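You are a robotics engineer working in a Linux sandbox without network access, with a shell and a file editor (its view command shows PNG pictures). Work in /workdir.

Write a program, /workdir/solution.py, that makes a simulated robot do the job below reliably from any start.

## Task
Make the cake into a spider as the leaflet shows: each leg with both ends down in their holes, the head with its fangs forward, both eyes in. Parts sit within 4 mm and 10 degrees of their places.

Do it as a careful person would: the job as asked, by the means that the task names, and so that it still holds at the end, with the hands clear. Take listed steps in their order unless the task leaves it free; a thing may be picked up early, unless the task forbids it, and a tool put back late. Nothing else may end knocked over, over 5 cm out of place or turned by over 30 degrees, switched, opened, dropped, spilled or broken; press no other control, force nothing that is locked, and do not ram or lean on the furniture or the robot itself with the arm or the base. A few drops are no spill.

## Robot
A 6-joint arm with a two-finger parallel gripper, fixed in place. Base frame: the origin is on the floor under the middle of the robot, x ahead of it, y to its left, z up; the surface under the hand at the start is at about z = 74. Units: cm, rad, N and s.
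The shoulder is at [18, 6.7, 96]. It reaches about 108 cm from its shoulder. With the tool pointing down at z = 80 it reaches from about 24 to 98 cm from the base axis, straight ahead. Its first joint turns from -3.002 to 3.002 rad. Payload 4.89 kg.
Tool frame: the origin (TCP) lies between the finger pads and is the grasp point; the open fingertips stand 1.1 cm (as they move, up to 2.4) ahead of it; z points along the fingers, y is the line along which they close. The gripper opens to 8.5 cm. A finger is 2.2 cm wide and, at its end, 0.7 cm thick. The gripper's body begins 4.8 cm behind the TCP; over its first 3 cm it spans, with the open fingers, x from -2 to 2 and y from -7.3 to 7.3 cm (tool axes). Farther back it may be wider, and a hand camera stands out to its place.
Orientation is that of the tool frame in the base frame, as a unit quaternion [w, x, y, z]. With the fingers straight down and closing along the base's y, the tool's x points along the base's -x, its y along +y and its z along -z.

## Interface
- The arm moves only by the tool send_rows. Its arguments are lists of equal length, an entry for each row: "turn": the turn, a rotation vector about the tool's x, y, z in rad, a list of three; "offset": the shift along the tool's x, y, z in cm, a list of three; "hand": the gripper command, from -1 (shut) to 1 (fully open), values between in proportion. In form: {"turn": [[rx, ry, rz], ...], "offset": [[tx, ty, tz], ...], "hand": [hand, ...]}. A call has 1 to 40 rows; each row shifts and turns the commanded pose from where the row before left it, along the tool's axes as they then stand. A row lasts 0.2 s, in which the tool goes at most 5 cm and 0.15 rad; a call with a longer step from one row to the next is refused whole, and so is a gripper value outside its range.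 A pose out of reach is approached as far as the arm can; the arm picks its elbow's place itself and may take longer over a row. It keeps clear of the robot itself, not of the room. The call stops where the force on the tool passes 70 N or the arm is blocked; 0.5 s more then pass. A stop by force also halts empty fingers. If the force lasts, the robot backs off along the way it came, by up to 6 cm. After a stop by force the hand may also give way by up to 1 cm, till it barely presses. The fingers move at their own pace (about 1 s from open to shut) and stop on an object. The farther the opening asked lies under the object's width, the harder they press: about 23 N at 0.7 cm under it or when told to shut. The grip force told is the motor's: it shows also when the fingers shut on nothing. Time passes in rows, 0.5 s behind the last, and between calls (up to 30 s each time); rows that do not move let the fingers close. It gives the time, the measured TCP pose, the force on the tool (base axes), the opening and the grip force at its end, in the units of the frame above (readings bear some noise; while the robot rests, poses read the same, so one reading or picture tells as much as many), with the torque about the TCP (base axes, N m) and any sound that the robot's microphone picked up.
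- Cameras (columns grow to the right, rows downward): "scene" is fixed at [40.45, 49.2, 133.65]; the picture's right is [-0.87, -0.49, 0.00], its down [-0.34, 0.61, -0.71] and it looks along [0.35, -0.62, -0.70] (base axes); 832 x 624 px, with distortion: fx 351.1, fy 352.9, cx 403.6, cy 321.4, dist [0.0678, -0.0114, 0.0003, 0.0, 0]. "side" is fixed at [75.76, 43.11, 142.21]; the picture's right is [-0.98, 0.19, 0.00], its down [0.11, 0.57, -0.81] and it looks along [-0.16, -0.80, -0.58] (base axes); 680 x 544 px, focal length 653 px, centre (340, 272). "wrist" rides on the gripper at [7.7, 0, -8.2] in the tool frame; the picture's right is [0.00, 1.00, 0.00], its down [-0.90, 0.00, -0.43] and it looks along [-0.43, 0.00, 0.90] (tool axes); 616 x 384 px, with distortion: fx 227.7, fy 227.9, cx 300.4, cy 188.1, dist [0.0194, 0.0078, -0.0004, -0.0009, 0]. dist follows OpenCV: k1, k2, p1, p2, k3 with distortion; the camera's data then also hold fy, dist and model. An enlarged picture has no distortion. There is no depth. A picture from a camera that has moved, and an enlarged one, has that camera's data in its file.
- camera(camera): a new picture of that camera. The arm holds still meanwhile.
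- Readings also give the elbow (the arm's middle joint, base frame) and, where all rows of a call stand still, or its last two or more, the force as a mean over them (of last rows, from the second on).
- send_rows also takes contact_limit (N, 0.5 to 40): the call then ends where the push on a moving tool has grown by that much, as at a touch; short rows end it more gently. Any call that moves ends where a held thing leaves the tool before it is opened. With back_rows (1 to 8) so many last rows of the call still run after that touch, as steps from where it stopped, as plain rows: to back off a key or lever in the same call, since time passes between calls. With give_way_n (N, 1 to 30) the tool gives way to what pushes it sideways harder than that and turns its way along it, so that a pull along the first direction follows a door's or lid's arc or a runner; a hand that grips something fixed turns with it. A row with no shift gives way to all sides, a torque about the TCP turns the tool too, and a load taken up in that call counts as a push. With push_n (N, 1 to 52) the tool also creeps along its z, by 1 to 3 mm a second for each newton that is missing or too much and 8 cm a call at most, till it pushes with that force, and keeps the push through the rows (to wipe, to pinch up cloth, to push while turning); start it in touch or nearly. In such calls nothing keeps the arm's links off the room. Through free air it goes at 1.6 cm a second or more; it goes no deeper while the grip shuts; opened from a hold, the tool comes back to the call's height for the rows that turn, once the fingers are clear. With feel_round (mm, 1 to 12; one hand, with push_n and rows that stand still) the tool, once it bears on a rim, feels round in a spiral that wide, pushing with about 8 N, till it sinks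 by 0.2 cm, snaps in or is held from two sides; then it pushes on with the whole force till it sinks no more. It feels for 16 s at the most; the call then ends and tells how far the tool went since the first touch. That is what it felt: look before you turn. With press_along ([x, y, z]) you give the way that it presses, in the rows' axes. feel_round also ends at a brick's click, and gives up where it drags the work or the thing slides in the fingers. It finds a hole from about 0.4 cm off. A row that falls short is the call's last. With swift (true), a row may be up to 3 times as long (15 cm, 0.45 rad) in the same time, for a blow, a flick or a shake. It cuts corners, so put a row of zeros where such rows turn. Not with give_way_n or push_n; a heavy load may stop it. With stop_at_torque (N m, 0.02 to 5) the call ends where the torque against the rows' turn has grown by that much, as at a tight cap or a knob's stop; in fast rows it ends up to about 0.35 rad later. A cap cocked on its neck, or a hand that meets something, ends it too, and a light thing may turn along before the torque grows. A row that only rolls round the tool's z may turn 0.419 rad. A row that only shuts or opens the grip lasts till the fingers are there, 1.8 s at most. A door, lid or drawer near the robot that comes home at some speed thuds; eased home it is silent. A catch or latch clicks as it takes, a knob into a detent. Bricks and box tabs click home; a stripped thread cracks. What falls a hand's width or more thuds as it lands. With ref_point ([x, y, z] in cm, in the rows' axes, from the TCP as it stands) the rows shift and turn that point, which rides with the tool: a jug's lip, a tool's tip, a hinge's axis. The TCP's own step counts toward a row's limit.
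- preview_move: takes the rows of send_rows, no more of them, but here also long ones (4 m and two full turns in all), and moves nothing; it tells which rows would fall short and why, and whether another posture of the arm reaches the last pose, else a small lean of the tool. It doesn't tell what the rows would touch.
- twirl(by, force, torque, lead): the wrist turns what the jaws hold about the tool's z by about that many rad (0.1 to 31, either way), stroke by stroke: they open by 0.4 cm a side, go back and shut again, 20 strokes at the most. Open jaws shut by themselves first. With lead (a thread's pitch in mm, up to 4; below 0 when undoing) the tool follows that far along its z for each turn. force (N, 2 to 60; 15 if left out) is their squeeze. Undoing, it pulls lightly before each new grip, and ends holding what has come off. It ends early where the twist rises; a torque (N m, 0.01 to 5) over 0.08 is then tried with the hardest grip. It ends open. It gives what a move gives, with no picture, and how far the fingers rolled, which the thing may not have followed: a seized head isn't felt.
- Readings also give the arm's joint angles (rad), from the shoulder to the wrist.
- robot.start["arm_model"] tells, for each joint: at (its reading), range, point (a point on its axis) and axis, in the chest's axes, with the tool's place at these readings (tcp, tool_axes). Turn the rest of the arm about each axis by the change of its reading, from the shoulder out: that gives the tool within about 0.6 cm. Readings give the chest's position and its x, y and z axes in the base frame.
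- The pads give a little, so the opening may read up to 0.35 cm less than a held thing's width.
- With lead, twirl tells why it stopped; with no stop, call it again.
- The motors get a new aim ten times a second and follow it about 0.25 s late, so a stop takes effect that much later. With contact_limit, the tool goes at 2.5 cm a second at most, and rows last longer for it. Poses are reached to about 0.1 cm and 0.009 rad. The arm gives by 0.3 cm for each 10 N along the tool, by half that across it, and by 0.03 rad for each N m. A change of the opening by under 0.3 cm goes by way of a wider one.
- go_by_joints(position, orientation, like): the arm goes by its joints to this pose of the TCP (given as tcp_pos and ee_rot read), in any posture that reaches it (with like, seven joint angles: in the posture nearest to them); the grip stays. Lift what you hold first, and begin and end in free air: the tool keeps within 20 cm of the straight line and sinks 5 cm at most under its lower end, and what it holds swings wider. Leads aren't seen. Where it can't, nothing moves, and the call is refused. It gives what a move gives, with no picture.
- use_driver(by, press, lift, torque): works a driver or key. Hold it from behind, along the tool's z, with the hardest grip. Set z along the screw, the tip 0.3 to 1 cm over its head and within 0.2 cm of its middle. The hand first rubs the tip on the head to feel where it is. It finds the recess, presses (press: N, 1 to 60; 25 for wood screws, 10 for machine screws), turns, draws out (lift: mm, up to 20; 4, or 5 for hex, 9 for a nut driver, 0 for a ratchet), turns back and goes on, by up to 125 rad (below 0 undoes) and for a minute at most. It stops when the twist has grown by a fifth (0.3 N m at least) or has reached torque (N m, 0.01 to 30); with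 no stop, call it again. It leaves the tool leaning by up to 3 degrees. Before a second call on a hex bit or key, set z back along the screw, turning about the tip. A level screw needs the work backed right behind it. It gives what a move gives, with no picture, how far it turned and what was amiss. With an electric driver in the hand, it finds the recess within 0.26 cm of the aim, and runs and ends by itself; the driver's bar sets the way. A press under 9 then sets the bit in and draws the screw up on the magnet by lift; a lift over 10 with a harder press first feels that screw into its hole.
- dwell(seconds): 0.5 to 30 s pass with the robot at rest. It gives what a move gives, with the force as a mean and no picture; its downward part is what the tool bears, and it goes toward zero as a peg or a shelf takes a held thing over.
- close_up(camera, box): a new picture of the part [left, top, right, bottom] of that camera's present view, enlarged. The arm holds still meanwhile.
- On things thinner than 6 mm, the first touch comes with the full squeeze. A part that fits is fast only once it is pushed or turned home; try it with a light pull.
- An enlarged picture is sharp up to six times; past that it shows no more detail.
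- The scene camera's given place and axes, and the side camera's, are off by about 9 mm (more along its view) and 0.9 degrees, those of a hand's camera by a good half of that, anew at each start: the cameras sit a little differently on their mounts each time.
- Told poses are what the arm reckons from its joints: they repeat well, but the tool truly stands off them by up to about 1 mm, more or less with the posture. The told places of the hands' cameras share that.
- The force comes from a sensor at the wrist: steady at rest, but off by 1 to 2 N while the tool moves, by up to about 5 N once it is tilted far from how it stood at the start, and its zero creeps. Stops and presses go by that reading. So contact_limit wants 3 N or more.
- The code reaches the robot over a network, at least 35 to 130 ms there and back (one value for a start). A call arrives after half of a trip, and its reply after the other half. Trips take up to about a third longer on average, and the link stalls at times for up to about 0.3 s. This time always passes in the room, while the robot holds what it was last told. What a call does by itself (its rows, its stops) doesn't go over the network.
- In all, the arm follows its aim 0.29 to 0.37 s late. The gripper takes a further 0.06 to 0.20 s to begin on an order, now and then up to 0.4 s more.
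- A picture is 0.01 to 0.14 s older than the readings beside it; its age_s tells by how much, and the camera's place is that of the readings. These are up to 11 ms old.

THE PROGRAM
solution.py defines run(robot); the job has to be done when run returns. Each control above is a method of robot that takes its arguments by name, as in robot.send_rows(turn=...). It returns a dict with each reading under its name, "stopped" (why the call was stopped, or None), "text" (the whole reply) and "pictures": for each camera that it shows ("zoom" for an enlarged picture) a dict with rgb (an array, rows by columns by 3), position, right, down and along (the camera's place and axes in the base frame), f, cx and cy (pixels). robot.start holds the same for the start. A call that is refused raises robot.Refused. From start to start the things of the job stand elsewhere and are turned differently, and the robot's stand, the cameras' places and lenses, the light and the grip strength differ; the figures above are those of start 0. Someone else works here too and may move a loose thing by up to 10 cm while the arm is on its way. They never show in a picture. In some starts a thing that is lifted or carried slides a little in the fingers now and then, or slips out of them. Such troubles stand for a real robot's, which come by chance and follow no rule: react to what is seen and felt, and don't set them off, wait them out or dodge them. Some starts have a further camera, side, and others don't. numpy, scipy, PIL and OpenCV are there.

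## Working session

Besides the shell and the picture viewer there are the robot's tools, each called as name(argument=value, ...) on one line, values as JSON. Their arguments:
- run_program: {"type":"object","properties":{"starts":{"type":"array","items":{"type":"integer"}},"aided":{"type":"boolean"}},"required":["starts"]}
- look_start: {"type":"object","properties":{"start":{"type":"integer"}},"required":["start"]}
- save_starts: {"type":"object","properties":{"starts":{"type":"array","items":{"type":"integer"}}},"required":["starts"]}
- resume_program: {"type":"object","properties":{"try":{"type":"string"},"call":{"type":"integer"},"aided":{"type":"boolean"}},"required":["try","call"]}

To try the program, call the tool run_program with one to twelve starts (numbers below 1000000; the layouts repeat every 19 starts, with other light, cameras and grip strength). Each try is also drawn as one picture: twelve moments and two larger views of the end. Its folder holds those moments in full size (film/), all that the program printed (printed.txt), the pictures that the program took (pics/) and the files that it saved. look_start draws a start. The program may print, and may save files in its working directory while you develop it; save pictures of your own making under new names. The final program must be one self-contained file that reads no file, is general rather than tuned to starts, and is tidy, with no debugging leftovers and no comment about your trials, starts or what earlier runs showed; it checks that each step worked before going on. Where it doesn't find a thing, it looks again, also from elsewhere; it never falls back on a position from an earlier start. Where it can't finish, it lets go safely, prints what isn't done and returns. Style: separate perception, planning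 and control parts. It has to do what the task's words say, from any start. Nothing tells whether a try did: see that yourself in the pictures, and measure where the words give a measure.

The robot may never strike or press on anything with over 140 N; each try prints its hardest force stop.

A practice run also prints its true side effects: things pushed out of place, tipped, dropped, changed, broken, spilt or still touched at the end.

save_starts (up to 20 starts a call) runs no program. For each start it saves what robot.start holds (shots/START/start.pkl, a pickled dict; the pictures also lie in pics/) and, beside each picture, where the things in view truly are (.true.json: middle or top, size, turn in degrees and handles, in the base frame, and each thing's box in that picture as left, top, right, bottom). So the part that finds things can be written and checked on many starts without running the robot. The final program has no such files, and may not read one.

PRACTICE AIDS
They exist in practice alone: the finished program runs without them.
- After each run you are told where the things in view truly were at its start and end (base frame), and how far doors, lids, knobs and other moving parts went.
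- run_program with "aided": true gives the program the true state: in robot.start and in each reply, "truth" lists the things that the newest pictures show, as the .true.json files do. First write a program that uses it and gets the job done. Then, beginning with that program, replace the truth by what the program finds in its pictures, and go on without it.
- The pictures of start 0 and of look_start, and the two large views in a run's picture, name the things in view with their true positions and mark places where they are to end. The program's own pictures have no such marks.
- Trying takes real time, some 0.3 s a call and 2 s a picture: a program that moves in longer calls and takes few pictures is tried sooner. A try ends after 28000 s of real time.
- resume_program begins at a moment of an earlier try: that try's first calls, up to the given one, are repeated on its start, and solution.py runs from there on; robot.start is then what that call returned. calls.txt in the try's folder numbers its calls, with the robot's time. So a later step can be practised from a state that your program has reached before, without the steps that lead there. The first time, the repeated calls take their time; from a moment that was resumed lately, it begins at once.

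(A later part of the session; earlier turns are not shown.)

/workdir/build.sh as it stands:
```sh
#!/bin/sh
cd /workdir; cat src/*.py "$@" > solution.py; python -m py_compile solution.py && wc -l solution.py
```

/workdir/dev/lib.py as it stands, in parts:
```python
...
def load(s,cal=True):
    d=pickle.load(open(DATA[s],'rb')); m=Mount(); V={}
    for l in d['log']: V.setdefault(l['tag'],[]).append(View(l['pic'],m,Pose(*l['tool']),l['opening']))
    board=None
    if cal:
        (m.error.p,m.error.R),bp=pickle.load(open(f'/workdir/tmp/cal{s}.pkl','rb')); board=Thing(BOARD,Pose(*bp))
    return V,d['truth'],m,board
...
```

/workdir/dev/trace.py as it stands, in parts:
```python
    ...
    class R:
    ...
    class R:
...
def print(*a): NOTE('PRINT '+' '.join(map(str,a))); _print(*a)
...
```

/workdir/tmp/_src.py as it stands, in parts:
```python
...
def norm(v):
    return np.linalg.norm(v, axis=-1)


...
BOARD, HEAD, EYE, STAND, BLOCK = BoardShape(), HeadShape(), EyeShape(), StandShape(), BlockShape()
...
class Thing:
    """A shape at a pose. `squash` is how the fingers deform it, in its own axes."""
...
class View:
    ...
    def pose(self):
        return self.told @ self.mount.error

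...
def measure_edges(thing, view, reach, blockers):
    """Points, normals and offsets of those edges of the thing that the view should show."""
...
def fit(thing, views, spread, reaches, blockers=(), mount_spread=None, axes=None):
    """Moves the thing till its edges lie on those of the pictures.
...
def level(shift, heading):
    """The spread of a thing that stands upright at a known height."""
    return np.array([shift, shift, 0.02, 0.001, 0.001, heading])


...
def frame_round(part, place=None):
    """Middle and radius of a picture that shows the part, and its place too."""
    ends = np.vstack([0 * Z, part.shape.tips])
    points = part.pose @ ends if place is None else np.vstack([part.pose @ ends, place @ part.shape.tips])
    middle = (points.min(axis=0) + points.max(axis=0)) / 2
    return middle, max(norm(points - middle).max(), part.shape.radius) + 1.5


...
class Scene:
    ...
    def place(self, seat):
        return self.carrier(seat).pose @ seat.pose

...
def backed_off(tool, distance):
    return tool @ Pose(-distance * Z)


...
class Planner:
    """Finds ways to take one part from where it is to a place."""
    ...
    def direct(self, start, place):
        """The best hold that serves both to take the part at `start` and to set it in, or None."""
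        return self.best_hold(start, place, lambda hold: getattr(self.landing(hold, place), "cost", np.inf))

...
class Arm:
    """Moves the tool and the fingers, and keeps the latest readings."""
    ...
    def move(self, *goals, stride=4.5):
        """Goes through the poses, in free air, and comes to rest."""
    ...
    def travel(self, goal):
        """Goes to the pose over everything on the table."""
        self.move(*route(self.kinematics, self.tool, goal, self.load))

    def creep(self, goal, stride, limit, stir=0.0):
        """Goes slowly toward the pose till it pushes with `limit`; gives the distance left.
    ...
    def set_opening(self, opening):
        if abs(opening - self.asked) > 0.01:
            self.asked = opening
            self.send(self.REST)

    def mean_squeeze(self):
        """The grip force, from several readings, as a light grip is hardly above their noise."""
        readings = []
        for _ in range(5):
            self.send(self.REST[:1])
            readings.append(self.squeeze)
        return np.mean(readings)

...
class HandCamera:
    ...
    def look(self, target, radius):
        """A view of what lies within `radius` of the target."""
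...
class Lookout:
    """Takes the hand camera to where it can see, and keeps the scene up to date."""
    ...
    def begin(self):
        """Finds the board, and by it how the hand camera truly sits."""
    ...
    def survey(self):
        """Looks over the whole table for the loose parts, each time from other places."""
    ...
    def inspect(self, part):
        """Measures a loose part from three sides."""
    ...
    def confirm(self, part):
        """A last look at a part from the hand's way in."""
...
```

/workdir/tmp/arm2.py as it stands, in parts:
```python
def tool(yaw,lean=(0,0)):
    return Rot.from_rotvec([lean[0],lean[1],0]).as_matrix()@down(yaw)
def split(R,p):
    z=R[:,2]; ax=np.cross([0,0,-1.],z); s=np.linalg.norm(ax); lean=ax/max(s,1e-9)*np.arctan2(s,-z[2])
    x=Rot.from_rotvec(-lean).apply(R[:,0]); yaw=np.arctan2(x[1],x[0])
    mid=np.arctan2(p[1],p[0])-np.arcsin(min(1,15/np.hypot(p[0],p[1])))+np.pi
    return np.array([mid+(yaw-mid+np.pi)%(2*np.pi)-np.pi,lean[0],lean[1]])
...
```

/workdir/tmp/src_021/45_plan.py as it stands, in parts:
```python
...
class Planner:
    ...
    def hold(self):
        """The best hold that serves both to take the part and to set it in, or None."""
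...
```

View /workdir/tmp/a.png

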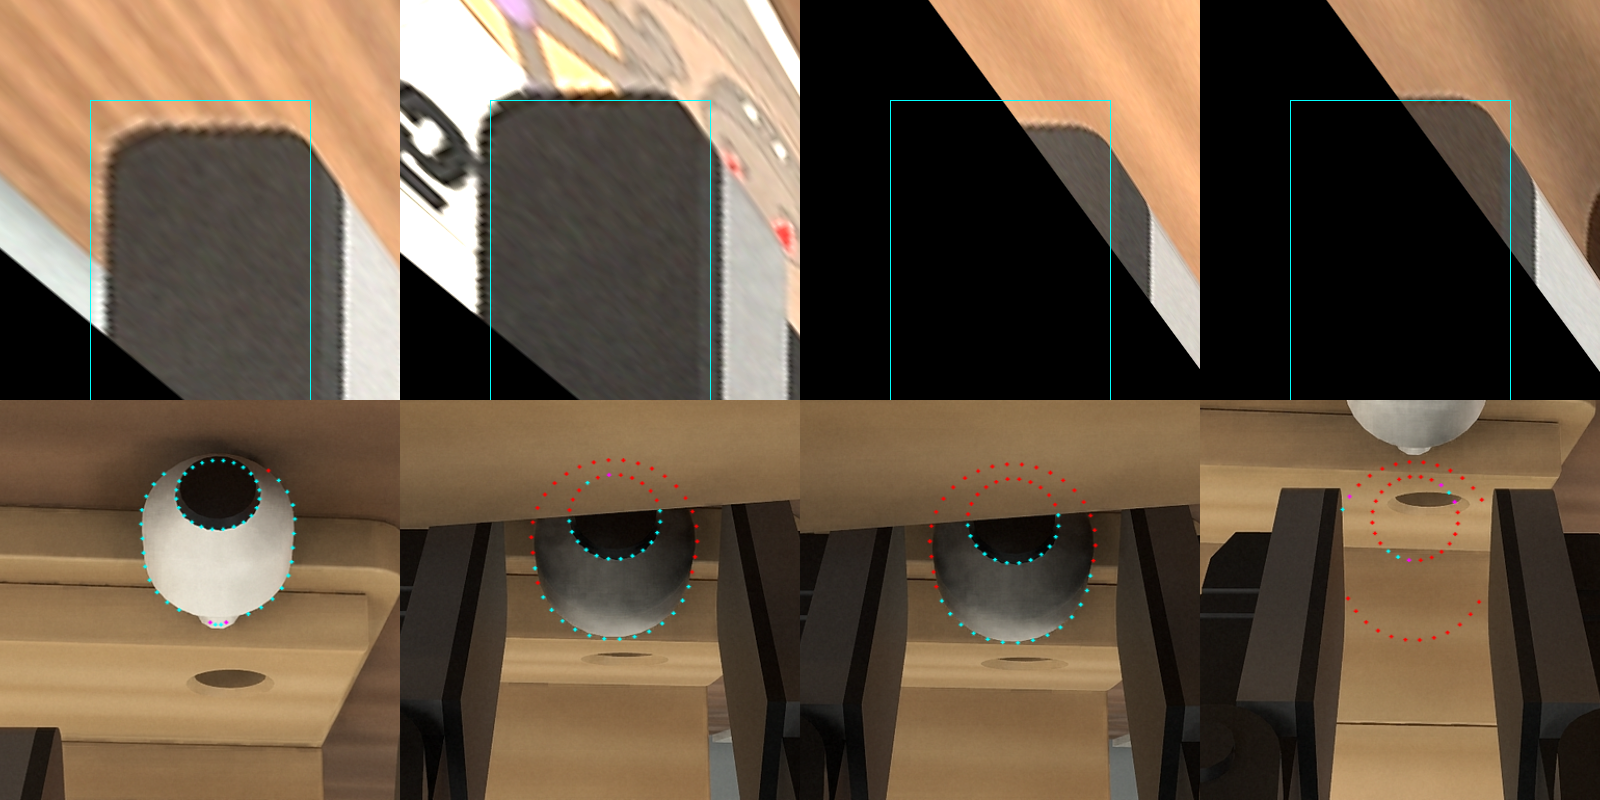

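```bash
cd /workdir && cat > dev/grips.py <<'E'
import sys,glob,re
for d in sorted(glob.glob(f'/workdir/runs/{sys.argv[1]}')):
    out=[];on=False
    for l in open(d+'/trace.txt'):
        if l.startswith('=='):
            on=re.search(sys.argv[2],l.split('t=')[0]) is not None
            if on: out.append('|')
        m=re.match(r'  opening (\S+) -> (\S+) sq=(\S+)',l)
        if m: last=m
        if on and 'mean squeeze' in l: out.append(f"{last[1]}>{last[2]}/{last[3]}/{l.split()[-1]}")
    print(d.split('start')[-1],*out)
E
python dev/grips.py '025_*' 'head|eye'; python - <<'E'
import pickle
for s in (19,25,26):
    L=pickle.load(open(f'/workdir/runs/025_start{s}/log.pkl','rb'))['sends']
    print([(x['opening'],x['squeeze']) for x in L if 4<x['opening']<5.5])
E
```

```text
19 | 4.66>4.75/4.0/0.88 | 1.79>1.84/0.0/0.04 1.79>1.84/0.0/0.04 1.76>1.8/1.1/1.04 | 1.79>1.8/0.6/1.04
22 | 4.66>4.73/0.8/1.34 | 1.79>1.8/0.3/0.12 1.79>1.8/0.2/0.10 1.76>1.75/0.9/0.98 | 1.79>1.85/0.1/0.04 1.79>1.8/0.9/0.68
23 | 4.66>4.69/0.6/1.44 | 1.79>1.8/0.0/0.56 | 1.79>1.8/0.9/0.66
25 | 4.66>4.81/2.5/1.20 | 1.79>1.83/0.0/0.04 1.79>1.83/0.0/0.06 1.76>1.77/0.7/0.64 | 1.79>1.8/1.0/0.86
26 | 4.66>4.76/1.3/0.80 | 1.79>1.79/0.6/0.48 | 1.79>1.85/0.2/0.28
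27 | 4.66>4.72/0.3/0.66 | 1.79>1.85/0.2/0.34 | 1.79>1.82/0.2/0.66
29 | 4.66>4.77/4.0/0.98 | 1.79>1.8/1.1/0.56 | 1.79>1.8/0.7/0.54
30 | | 4.66>4.68/1.0/1.10 | 1.79>1.85/0.3/0.42 | 1.79>1.85/0.1/0.06 1.79>1.8/0.0/0.08 1.76>1.8/0.1/0.04 1.73>1.75/0.0/0.36 | 1.79>1.8/0.2/0.80 | 1.79>1.8/0.2/0.12 1.79>1.8/0.3/0.32
31 | 4.66>4.68/1.7/1.10 | 1.79>1.8/1.5/0.68 | 1.79>1.83/1.0/0.84
32 | 4.66>4.6/0.9/1.54 | 1.79>1.8/0.4/0.56 | 1.79>1.84/0.3/0.36
[(4.75, 4.0), (4.72, 1.4), (4.72, 0.8), (4.72, 0.7), (4.72, 0.5), (4.72, 1.0), (4.72, 0.8), (4.72, 0.8), (4.72, 0.3), (4.72, 1.2), (4.72, 0.8), (4.72, 0.7)]
[(4.81, 2.5), (4.73, 1.7), (4.73, 1.2), (4.73, 1.0), (4.73, 1.1), (4.73, 1.0), (4.73, 0.9), (4.73, 0.8), (4.73, 0.7), (4.73, 0.8), (4.73, 1.3), (4.73, 1.9)]
[(4.76, 1.3), (4.76, 0.6), (4.76, 0.9), (4.76, 0.7), (4.76, 0.6), (4.76, 1.2), (4.76, 0.4), (4.76, 1.0), (4.76, 1.0), (4.76, 0.5), (4.76, 1.0)]
```

```bash
cd /workdir && cat dev/x_grip8.py; ls runs | tr '\n' ' '; head -c 2500 runs/018*/printed.txt
```

```text
def run(robot):
    arm=Arm(robot); lk=Lookout(robot,arm); sc=lk.begin(); lk.survey(); T=[0]; out=[]
    def rows(hands):
        n=len(hands); r=robot.send_rows(offset=[[0,0,0]]*n,turn=[[0,0,0]]*n,hand=[min(1,2*h/8.52-1) for h in hands]); t0=T[0]; T[0]=r['t']; arm.read(r); arm.asked=hands[-1]
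        return r['opening'],r['finger_force'],round(r['t']-t0,1),r['ft_force'][2],r['stopped']
    def bias(w):
        r=rows([w]); return f"{100*(r[0]-w):.0f}"+"'"*(r[2]>1.55)
    def force(n=4): return np.mean([rows([arm.asked])[1] for _ in range(n)])
    for name,pre in (('plain',[2.66]),('small',[2.66,2.5,2.66]),('half',[3.1,2.66]),('full',[8.52,2.66]),('shut',[0,2.66]),('d.6',[2.17]),('d.35',[1.92]),('d.2',[1.77]),('up',[1.2]),('plain',[2.66])):
        s=name+': '
        for k in range(8):
            b=[bias(w) for w in pre]; s+=b[-1]+'>'+bias(1.57+.004*k)+' '
        out.append(s)
    for part in [p for p in sc.loose if not isinstance(p.shape,LegShape)]:
        try:
            lk.inspect(part)
            if part.pose.tilt>.1: continue
            hold=plan_transfer(arm.kinematics,sc,part,Pose.upright(sc.board.pose.p+8*Z,sc.board.pose.heading)).hold; W=hold.width
            arm.set_opening(W+1); arm.travel(backed_off(part.pose@hold.tool,6)); lk.confirm(part); g=part.pose@hold.tool
            arm.creep(backed_off(g,2),.5,4); arm.creep(g,.3,4); s=f'{part.shape.name} bite {hold.tool.p}: '
            for u in ((-.05,0,.03,.06,.09,.09,.09,.12,.12,.12,.15,.15) if part.shape is EYE else (-.05,0,.05,.09,.09,.13,.18,.18,.23,.28,.28)):
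                b=bias(W+1); r=rows([W-u]); s+=f"{u}:b{b} {r[0]}/{force():.2f}/{r[2]}{'!'*bool(r[4])}; "
            z0=robot.dwell(seconds=1)['ft_force']; arm.send([[0,0,-.3,0,0,0]]*3+arm.REST); z1=robot.dwell(seconds=1)['ft_force']; f=force(); arm.send([[0,0,.3,0,0,0]]*3+arm.REST)
            rows([W+1]); arm.move(backed_off(g,1)); z2=robot.dwell(seconds=1)['ft_force']; out.append(s+f' weigh {z0} {z1} {z2} {f:.2f}'); arm.move(backed_off(g,6))
        except (Trouble,AttributeError) as t: out.append(str(t))
    open('grip.txt','w').write('\n'.join(out))
002_start0 003_start0 004_start3 005_start3 006_start2 007_start0 008_start10 008_start11 008_start13 008_start14 008_start16 008_start17 008_start18 008_start3 008_start4 008_start5 008_start7 008_start9 009_start1 009_start2 010_start2 011_start1 011_start2 011_start6 011_start8 012_start2 013_start1 013_start10 013_start13 013_start14 013_start2 013_start5 013_start6 013_start9 014_start5 014_start9 015_start5 015_start9 016_start5 016_start9 017_start5 018_start2 018_start5 020_start1 020_start2 020_start5 020_start9 021_start11 021_start2 022_start2 023_start2 024_start2 025_start19 025_start22 025_start23 025_start25 025_start26 025_start27 025_start29 025_start30 025_start31 025_start32 ==> runs/018_start2/printed.txt <==

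==> runs/018_start5/printed.txt <==
```

```bash
cd /workdir && cat runs/018*/grip.txt | grep "^head" | cut -c1-700; cat > dev/x_grip9.py <<'E'

def run(robot):
    arm=Arm(robot); lk=Lookout(robot,arm); sc=lk.begin(); lk.survey(); out=[]
    def width(part):
        v=lk.camera.look(*frame_round(part)); t=Thing(part.shape,part.pose); fit(t,[v],level(.3,.1),(.4,.3,.2))
        P,N,o=measure_edges(t,v,.3,[]); keep=~np.isnan(o)&(norm((P-t.pose.p)[:,:2])>.8*part.shape.radius)
        s=N@arm.tool.R[:,1]; return round(float(np.median(o[keep&(s>.93)])+np.median(o[keep&(s<-.93)])),3)
    for part in [p for p in sc.loose if p.shape is HEAD]:
        lk.inspect(part); hold=Planner(arm.kinematics,sc,part).direct(part.pose,sc.place(sc.seats[8])); W=hold.width
        arm.set_opening(W+1); arm.travel(backed_off(part.pose@hold.tool,6)); lk.confirm(part); g=part.pose@hold.tool
        out.append(f'w0 {width(part)}')
        for ask in (4.95,4.9,4.86,4.82,4.78,4.74,4.7,4.66,4.66,4.78,4.82):
            arm.creep(backed_off(g,2),.5,4); arm.creep(g,.3,4)
            arm.set_opening(ask); s=f'{ask}: {arm.opening}/{arm.squeeze} {arm.stopped is not None}'; m=arm.mean_squeeze(); s+=f' -> {arm.opening}/{m:.2f}'
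            arm.set_opening(W+1); arm.move(backed_off(g,6),stride=1.5); out.append(s+f' width {width(part)}')
    open('grip.txt','w').write('\n'.join(out)+'\n')
E
./build.sh dev/x_grip9.py
```

```text
head bite [0.         0.         1.58357548]: -0.05:b2' 4.96/0.50/1.1; 0:b2 5.0/0.25/1.2; 0.05:b7 4.91/0.45/1.4; 0.09:b-2 4.84/0.72/1.6; 0.09:b-2 4.84/0.60/1.3; 0.13:b2 4.8/0.53/2.0!; 0.18:b7 4.84/0.60/2.1!; 0.18:b7 4.76/0.53/2.2!; 0.23:b2 4.68/1.10/1.6; 0.28:b2 4.72/1.20/1.2; 0.28:b-2 4.63/1.45/1.4;  weigh [0.8, -0.2, 0.0] [0.3, 0.1, -1.0] [0.8, 0.4, -0.5] 1.07
head bite [0.         0.         1.58357548]: -0.05:b1' 5.0/0.20/1.2; 0:b4 5.0/0.25/1.3; 0.05:b4 4.93/0.50/1.3; 0.09:b-2 4.9/1.23/1.2; 0.09:b1 4.9/0.55/1.1; 0.13:b4 4.83/0.38/1.3; 0.18:b-2 4.76/0.98/1.3; 0.18:b1 4.79/0.57/1.5; 0.23:b4 4.76/1.20/1.3; 0.28:b-2 4.69/1.02/1.3; 0.28:b4 4.59/1.60/1.6;  weigh [0.6, 1.0, 1.3] [0.1, 0.5, -0.7] [0.0, 1.5, 0.2] 1.40
1730 solution.py
```

run_program(starts=[25], aided=true)

```text
start 25: the program ran to its end; ended at 270 s after 168 calls; force stops 0; side effects: none; picture: runs/026_start25/film.png
truly, at the start (base frame, cm): long chocolate leg middle [91.3, -6.1, 80.2], turned 121.0 degrees; short chocolate leg middle [87.6, -9.3, 79.6], turned 121.0 degrees; long chocolate leg middle [83.1, -11.1, 80.2], turned 121.0 degrees; short chocolate leg middle [79.4, -14.2, 79.6], turned 121.0 degrees; long chocolate leg middle [55.4, -55.3, 80.2], turned 139.0 degrees; short chocolate leg middle [52.8, -59.4, 79.6], turned 139.0 degrees; long chocolate leg middle [49.0, -62.5, 80.2], turned 139.0 degrees; short chocolate leg middle [46.5, -66.6, 79.6], turned 139.0 degrees; chocolate spider head middle [33.8, -71.5, 75.9], turned 66.0 degrees; sugar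 eye middle [37.7, -43.8, 75.5], turned 68.0 degrees; sugar eye middle [47.0, -41.4, 75.5], turned 136.0 degrees; drying block middle [84.9, -9.4, 77.1], turned -149.0 degrees; cake board middle [68.0, -36.9, 78.4], turned -135.0 degrees
truly, at the end (base frame, cm): long chocolate leg middle [91.3, -6.1, 80.2], turned 121.0 degrees; short chocolate leg middle [87.6, -9.3, 79.6], turned 121.0 degrees; long chocolate leg middle [83.1, -11.1, 80.2], turned 121.0 degrees; short chocolate leg middle [79.4, -14.2, 79.6], turned 121.0 degrees; long chocolate leg middle [55.4, -55.3, 80.2], turned 139.0 degrees; short chocolate leg middle [52.8, -59.4, 79.6], turned 139.0 degrees; long chocolate leg middle [49.0, -62.5, 80.2], turned 139.0 degrees; short chocolate leg middle [46.5, -66.6, 79.6], turned 139.0 degrees; chocolate spider head middle [33.9, -71.4, 75.9], turned 66.0 degrees; sugar eye middle [37.7, -43.8, 75.5], turned 68.0 degrees; sugar eye middle [47.0, -41.4, 75.5], turned 136.0 degrees; drying block middle [50.3, -60.4, 77.1], turned -131.0 degrees; topper stand middle [40.3, -50.2, 75.1], turned -135.0 degrees
```

```bash
cd /workdir && cat runs/026_start25/grip.txt
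```

```text
w0 0.039
4.95: 4.96/0.6 False -> 4.96/0.62 width 0.037
4.9: 4.99/0.5 False -> 4.99/0.94 width 0.029
4.86: 4.87/0.1 True -> 4.87/0.50 width 0.039
4.82: 4.93/1.9 True -> 4.84/0.70 width 0.04
4.78: 4.81/0.9 False -> 4.81/0.74 width 0.032
4.74: 4.76/1.4 False -> 4.73/1.10 width 0.036
4.7: 4.76/1.5 False -> 4.76/0.84 width 0.028
4.66: 4.73/1.7 False -> 4.73/1.08 width 0.032
4.66: 4.87/3.8 True -> 4.64/1.38 width 0.039
4.78: 4.81/1.5 False -> 4.81/0.70 width 0.032
4.82: 4.84/0.8 False -> 4.81/0.74 width 0.031
```

```bash
cd /workdir && ls && ls src dev && wc -l src/*.py && cat build.sh
```

```text
__pycache__
build.sh
dev
pics
runs
shots
solution.py
src
start0
tmp
dev:
a_gap.py
a_grip.py
a_grip2.py
a_grip6.py
a_grip7.py
brief.py
d_board.py
d_eye.py
d_eye2.py
d_head.py
d_leg.py
d_plan.py
ed.py
gather.py
grips.py
lib.py
mkres.py
resume.py
t_board.py
t_cal.py
t_find.py
t_hand.py
t_head.py
t_leg.py
t_plan.py
t_plan2.py
t_rec.py
t_stand.py
t_sur.py
trace.py
v_hand.py
x_grip.py
x_grip2.py
x_grip3.py
x_grip4.py
x_grip5.py
x_grip6.py
x_grip7.py
x_grip8.py
x_grip9.py

src:
00_geometry.py
10_shapes.py
20_view.py
30_find.py
35_scene.py
40_kinematics.py
45_plan.py
60_control.py
65_lookout.py
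70_job.py
  155 src/00_geometry.py
  233 src/10_shapes.py
  203 src/20_view.py
  190 src/30_find.py
  148 src/35_scene.py
   76 src/40_kinematics.py
  174 src/45_plan.py
  122 src/60_control.py
  142 src/65_lookout.py
  271 src/70_job.py
 1714 total
#!/bin/sh
cd /workdir; cat src/*.py "$@" > solution.py; python -m py_compile solution.py && wc -l solution.py
```

```bash
cd /workdir && cat src/00_geometry.py src/10_shapes.py
```

```text
"""Makes the cake into the spider of the leaflet: eight legs, a head, two eyes.

Lengths are in cm, angles in rad, forces in N. The parts of this file are
geometry, the shapes of the things, perception, planning, control and the job.
"""
from collections import namedtuple
from functools import lru_cache
from itertools import combinations, product

import cv2
import numpy as np
from scipy.ndimage import gaussian_filter1d
from scipy.spatial.transform import Rotation

# =============================================================================
# Geometry
# =============================================================================

X, Y, Z = np.eye(3)


def norm(v):
    return np.linalg.norm(v, axis=-1)


def unit(v):
    return v / np.maximum(norm(v), 1e-9)[..., None]


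def turn(rotation_vector):
    return cv2.Rodrigues(np.array(rotation_vector, float))[0]


def turn_vector(matrix):
    return cv2.Rodrigues(np.array(matrix, float))[0].ravel()


def bearing(angle):
    """Level unit vector(s) with this heading."""
    return np.stack([np.cos(angle), np.sin(angle), np.zeros_like(angle)], axis=-1)


def axes_round(z, x=(0.31, 0.93, 0.17)):
    """Rotation matrix with this z axis and its x axis as near as can be to x."""
    z = unit(np.asarray(z, float))
    y = unit(np.cross(z, x))
    return np.column_stack([np.cross(y, z), y, z])


def angle_between(a, b):
    return np.arccos(np.clip(np.dot(unit(a), unit(b)), -1, 1))


class Pose:
    """A position p and a rotation R. `a @ b` chains poses or maps points."""

    def __init__(self, p=(0, 0, 0), R=np.eye(3)):
        self.p = np.array(p, float)
        self.R = np.array(R, float)

    @staticmethod
    def upright(p, heading):
        return Pose(p, turn(heading * Z))

    def __matmul__(self, other):
        if isinstance(other, Pose):
            return Pose(self @ other.p, self.R @ other.R)
        return np.asarray(other, float) @ self.R.T + self.p

    def inverse(self):
        return Pose(-self.p @ self.R, self.R.T)

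    def shifted(self, shift):
        return Pose(self.p + shift, self.R)

    def nudged(self, step):
        """The pose after a shift and a turn (six numbers) in its own axes."""
        return self @ Pose(step[:3], turn(step[3:]))

    def step_to(self, other):
        """The six numbers that nudge this pose onto the other."""
        change = self.inverse() @ other
        return np.concatenate([change.p, turn_vector(change.R)])

    @property
    def heading(self):
        return np.arctan2(self.R[1, 0], self.R[0, 0])

    @property
    def tilt(self):
        return angle_between(self.R[:, 2], Z)


# A box of these half sizes, grown by `radius` sideways and by `fillet` all round.
Solid = namedtuple("Solid", "pose half radius fillet dark", defaults=(0.0, 0.0, False))


def box(low, high):
    low, high = np.array(low, float), np.array(high, float)
    return Solid(Pose((low + high) / 2), np.abs(high - low) / 2)


def cylinder(radius, bottom, top):
    return Solid(Pose((bottom + top) / 2 * Z), (top - bottom) / 2 * Z, radius)


def ball(centre, radius):
    return Solid(Pose(centre), np.zeros(3), 0.0, radius)


def rod(a, b, radius):
    return Solid(Pose((a + b) / 2, axes_round(b - a)), norm(b - a) / 2 * Z, 0.0, radius)


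def chocolate(*solids):
    return [solid._replace(dark=True) for solid in solids]


def moved(pose, solids):
    return [solid._replace(pose=pose @ solid.pose) for solid in solids]


class Space:
    """Tells how far points are from a set of solids."""

    def __init__(self, solids):
        solids = list(solids) or [ball(-1e4 * Z, 0.0)]
        self.axes = np.hstack([s.pose.R for s in solids])
        self.origins = np.hstack([s.pose.p @ s.pose.R for s in solids])
        self.half = np.array([s.half for s in solids])
        self.radius = np.array([s.radius for s in solids])
        self.fillet = np.array([s.fillet for s in solids])

    def distance(self, points):
        local = (points @ self.axes - self.origins).reshape(len(points), len(self.half), 3)
        out = np.abs(local) - self.half
        across = np.hypot(np.maximum(out[..., 0], 0), np.maximum(out[..., 1], 0))
        across += np.minimum(np.maximum(out[..., 0], out[..., 1]), 0) - self.radius
        apart = np.hypot(np.maximum(across, 0), np.maximum(out[..., 2], 0))
        return (apart + np.minimum(np.maximum(across, out[..., 2]), 0) - self.fillet).min(axis=1)

    def hides(self, points, eye, skip=0.1):
        """Which of the points lie behind a solid, seen from the eye; the first `skip` does not count."""
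        ways, ranges = unit(eye - points), norm(eye - points)
        gone = np.full(len(points), skip)
        hidden = np.zeros(len(points), bool)
        for _ in range(20):
            going = np.flatnonzero(~hidden & (gone < np.minimum(ranges, 20)))
            if not len(going):
                break
            free = self.distance(points[going] + gone[going, None] * ways[going])
            hidden[going] = free < 0
            gone[going] += np.maximum(free, 0.3)
        return hidden


# =============================================================================
# Shapes: what the things measure, and how they look to a camera at `eye`
# =============================================================================

TABLE_HEIGHT = 74.0

# A part's `grip` is the opening that holds it lightly: the parts are soft, and the
# gripper crushes them when it is asked to close much farther.

# Edge points with outward normals, the colour that falls off along the normals,
# and the widest search in which the edge is not mistaken for a neighbour.
Edge = namedtuple("Edge", "points normals colour reach", defaults=(np.inf,))

# A small spot of some colour, seen from the side that it faces (0: from all sides).
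Mark = namedtuple("Mark", "point facing colour")


def spaced(count):
    return (np.arange(count) + 0.5) / count


def crease(points, tangents, outward, eye):
    normals = unit(np.cross(points - eye, tangents))
    return points, normals * np.sign(np.sum(normals * outward, axis=1))[:, None]


def rim(centre, radius, count, eye):
    """A level circle."""
    outward = bearing(2 * np.pi * spaced(count))
    return crease(centre + radius * outward, np.cross(Z, outward), outward, eye)


def oblong(centre, half_x, half_y, corner, gap, eye):
    """The straight stretches of a level rectangle, a point every `gap`."""
    points, outward = [], []
    for out, near, far in ((X, half_x, half_y), (-X, half_x, half_y),
                           (Y, half_y, half_x), (-Y, half_y, half_x)):
        steps = (2 * spaced(int(2 * (far - corner) / gap) + 1) - 1) * (far - corner)
        points += [centre + near * out + step * np.cross(Z, out) for step in steps]
        outward += [out] * len(steps)
    return crease(np.array(points), np.cross(Z, outward), np.array(outward), eye)


def far_side(points, normals, eye):
    """Those points of a solid's top edge that stand out against the background."""
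    keep = np.sum((normals * (eye - points))[:, :2], axis=1) < 0
    return points[keep], normals[keep]


def rod_sides(a, b, radius, count, eye):
    along = unit(b - a)
    toward = eye - a - along * np.dot(eye - a, along)
    sine = min(radius / norm(toward), 1.0)
    side = np.sqrt(1 - sine ** 2) * np.cross(along, unit(toward))
    normals = np.repeat([sine * unit(toward) + side, sine * unit(toward) - side], count, axis=0)
    return a + np.tile(spaced(count), 2)[:, None] * (b - a) + radius * normals, normals


def rod_end(centre, radius, count, eye):
    """The lower end of an upright rod, on the side toward the camera."""
    way = eye - centre
    outward = bearing(np.arctan2(way[1], way[0]) + np.linspace(-0.7, 0.7, count))
    return crease(centre + radius * outward, np.cross(Z, outward), outward - Z, eye)


def ball_outline(centre, radius, count, eye):
    sine = radius / norm(eye - centre)
    normals = np.sqrt(1 - sine ** 2) * bearing(2 * np.pi * spaced(count)) + sine * Z
    normals = normals @ axes_round(eye - centre).T
    return centre + radius * normals, normals


def lathe_outline(profile, count, eye):
    """The outline of a convex body turned about z from (radius, height) pairs."""
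    body = np.vstack([r * bearing(2 * np.pi * spaced(72)) + z * Z for r, z in profile])
    axes = axes_round(-eye)
    seen = (body - eye) @ axes
    flat = seen / seen[:, 2:]
    hull = cv2.convexHull(np.float32(100 * flat[:, :2]), returnPoints=False).ravel()
    corners = body[np.append(hull, hull[0])]
    lengths = np.append(0, np.cumsum(norm(np.diff(flat[np.append(hull, hull[0])], axis=0))))
    at = spaced(count) * lengths[-1]
    points = np.column_stack([np.interp(at, lengths, column) for column in corners.T])
    tangents = np.diff(corners, axis=0)[np.searchsorted(lengths, at) - 1]
    return crease(points, tangents, points - unit(eye) * (points @ unit(eye))[:, None], eye)


class BoardShape:
    """The cake on its board. Origin: the middle of the cake's top; x points forward."""
    name = "cake board"
    height = 6.2
    slab_middle = np.array([-1.2, 0.0, -4.5])
    slab_half = (10.92, 14.93)
    slot = np.array([4.0, 0.0, 0.0])
    hip_radius = 5.3
    leg_headings = {"short leg": np.radians([114, 86, -114, -86]),
                    "long leg": np.radians([142, 58, -142, -58])}
    solids = [*chocolate(cylinder(6.5, -4.4, 0.0), ball((-2.2, 0, -0.5), 3.1)),
              Solid(Pose((-1.2, 0, -5.4)), np.array([8.0, 12.0, 0.8]), 3.0)]

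    def edges(self, eye):
        slab = oblong(self.slab_middle, *self.slab_half, 3.0, 1.0, eye)
        edges = [Edge(*far_side(*slab, eye), "orange"),
                 Edge(*far_side(*rim(-0.12 * Z, 6.54, 80, eye), eye), "dark"),
                 Edge(*oblong(self.slot - 0.09 * Z, 0.46, 0.74, 0.15, 0.2, eye), "dark", 0.3)]
        for leg in (SHORT_LEG, LONG_LEG):
            for out in bearing(self.leg_headings[leg.name]):
                hip, foot = self.hip_radius * out, (self.hip_radius + leg.span) * out
                edges += [Edge(*rim(hip - 0.09 * Z, 0.51, 10, eye), "dark", 0.3),
                          Edge(*rim(foot - 4.6 * Z, 0.49, 10, eye), "dull", 0.5)]
        return edges


class LegShape:
    """An arch from hip to foot. Origin: the knee ball; x points to the foot's side."""
    radius, grip = 0.83, 1.58
    thickness = 0.415
    peg = 1.1

    def __init__(self, name, colour, span, knee_out, knee_up):
        self.name, self.colour, self.span = name, colour, span
        self.standing = BoardShape.height + knee_up
        self.hip = np.array([-knee_out, 0.0, -knee_up])
        self.elbow = self.hip + 1.37 * Z
        self.ankle = self.hip + span * X - 0.7 * Z
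        self.foot = self.hip + span * X - 5.4 * Z
        self.tips = np.array([self.hip - self.peg * Z, self.foot])
        self.bones = [(self.tips[0] + 0.4 * Z, self.elbow), (self.elbow, 0 * Z),
                      (0 * Z, self.ankle), (self.ankle, self.foot + 0.4 * Z)]
        collar = moved(Pose(self.hip), [cylinder(0.78, 0.0, 0.4)])
        self.solids = [ball(0 * Z, self.radius), *chocolate(*(rod(a, b, self.thickness) for a, b in self.bones), *collar)]
        self.marks = [Mark(a + share * (b - a), 0 * Z, "dark") for a, b in self.bones
                      for share in spaced(int(norm(b - a))) if norm(a + share * (b - a)) > 1.2]

    def edges(self, eye):
        def sides(a, b, skip_a, skip_b, count):
            way = unit(b - a)
            return Edge(*rod_sides(a + skip_a * way, b - skip_b * way, self.thickness, count, eye), "chocolate")
        return [Edge(*ball_outline(0 * Z, self.radius, 28, eye), self.colour),
                sides(self.elbow, 0 * Z, 0.3, 1.0, 10),
                sides(0 * Z, self.ankle, 1.0, 0.2, 14),
                sides(self.ankle, self.foot, 0.2, 0.3, 10),
                Edge(*rod_end(self.foot + 0.15 * Z, 0.4, 22, eye), "toe")]


class HeadShape:
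    """A disc on a flat peg. Origin: the middle of the disc; x points to the fangs."""
    name, colour, radius, grip = "head", "dark", 2.47, 4.66
    bottom, peg, standing = -1.2, 1.5, 2.7
    profile = [(1.75, -1.2), (2.465, -0.73), (2.465, 0.95), (2.42, 1.1)]
    sockets = np.array([[0.2, 1.15, 1.1], [0.2, -1.15, 1.1]])
    fangs = 2.52 * bearing(np.array([0.25, -0.25])) + 0.1 * Z
    tips = np.array([[0.0, 0.0, -2.7]])
    solids = [*chocolate(cylinder(2.46, -0.73, 1.05), cylinder(1.7, -1.2, 0)), box((-0.4, -0.65, -2.7), (0.4, 0.65, 0))]
    marks = [*(Mark(socket, Z, "dark") for socket in sockets),
             *(Mark(fang, unit(fang), "white") for fang in fangs), Mark(-2.2 * Z, -Z, "white")]

    def edges(self, eye):
        edges = [Edge(*lathe_outline(self.profile, 60, eye), "chocolate")]
        for socket in self.sockets:
            if unit(eye - socket)[2] > 0.45:
                edges.append(Edge(*rim(socket - 0.04 * Z, 0.355, 14, eye), "black", 0.3))
        for fang in self.fangs:
            if unit(eye - fang) @ unit(fang) > 0.1:
                outward = np.repeat([np.cross(Z, unit(fang)), np.cross(unit(fang), Z)], 4, axis=0)
                slopes = Z + 0.28 * outward
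                points = fang + 0.235 * outward + np.tile([-0.4, -0.2, 0.0, 0.2], 2)[:, None] * slopes
                edges.append(Edge(*crease(points, slopes, outward, eye), "white", 0.3))
        return edges


class EyeShape:
    """A bead on a thin peg. Origin: the middle of the bead; z points to the pupil."""
    name, colour, radius, grip = "eye", "white", 0.95, 1.795
    bottom, peg, standing, length = -0.75, 1.2, 2.0, 3.05
    profile = [(0.61, -0.75), (0.95, -0.42), (0.95, 0.44), (0.85, 0.64), (0.55, 0.92)]
    tips = np.array([[0.0, 0.0, -1.95]])
    solids = [Solid(Pose(0.08 * Z), 0.32 * Z, 0.42, 0.5), cylinder(0.29, -1.92, 0)]
    marks = [Mark(1.03 * Z, Z, "dark"), Mark(-1.35 * Z, -0.3 * Z, "white")]

    def edges(self, eye):
        points, normals = lathe_outline(self.profile, 36, eye)
        aside = np.abs(points @ unit(np.cross(Z, eye)))
        free = (aside > np.where(points[:, 2] < 0, 0.35, 0.55)) | (unit(eye)[2] > 0.88)    # of peg and pupil
        pupil, outward = rim(0.95 * Z, 0.505, 24, eye)
        on_white = unit(pupil) @ unit(eye) > 0.45
        return [Edge(points[free], normals[free], "white"),
                Edge(*rod_sides(-1.7 * Z, -0.9 * Z, 0.3, 5, eye), "white", 0.5),
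                Edge(*rod_end(-1.95 * Z, 0.17, 4, eye), "white", 0.5),
                Edge(pupil[on_white], outward[on_white], "black", 0.5)]


class StandShape:
    """The wooden topper stand. Origin: the middle of its top."""
    name, height, half = "topper stand", 2.3, (3.0, 7.5)
    solids = [Solid(Pose(-1.15 * Z), np.array([2.0, 6.5, 1.15]), 1.0)]

    def edges(self, eye):
        return [Edge(*far_side(*oblong(0 * Z, *self.half, 1.0, 0.4, eye), eye), "wood")]


class BlockShape:
    """One leg's stretch of a drying block. Origin: its hip hole; x points to the foot hole."""
    name = "drying block"
    solids = [box((-1.6, -2.4, -6.2), (1.6, 2.4, 0.0)), box((1.6, -2.4, -6.2), (9.0, 2.4, -4.4)),
              box((9.0, -2.4, -6.2), (9.6, 2.4, -5.3))]


BOARD, HEAD, EYE, STAND, BLOCK = BoardShape(), HeadShape(), EyeShape(), StandShape(), BlockShape()
SHORT_LEG = LegShape("short leg", "purple", 5.7, 3.17, 3.52)
LONG_LEG = LegShape("long leg", "green", 7.3, 4.05, 4.62)


def fingertip(opening):
    """How far the fingertips stand ahead of the TCP."""
    return np.sqrt(5.75 ** 2 - (opening / 2 - 0.55) ** 2) - 3.3


def finger_boxes(opening):
    """The fingers and their linkage, in the tool frame."""
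    tip, half = fingertip(opening), opening / 2
    span = max(half + 3.2, 6.4)
    boxes = [box((-2, -span, -9.5), (2, span, tip - 6))]
    for near, far, thick, wide in ((0, 0.6, 0.9, 1.1), (0.6, 3.6, 1.45, 1.1), (3.6, 6, 3.2, 1.95)):
        boxes += [box((-wide, side * half, tip - far), (wide, side * (half + thick), tip - near))
                  for side in (1, -1)]
    return boxes


HAND_BOXES = [box((-3.8, -3.8, -20), (3.8, 3.8, -6.5)), box((3.8, -1.4, -11.5), (10, 1.4, -7.4)),
              box((-6, -1.5, -13), (-3.8, 1.5, -7.5))]
```

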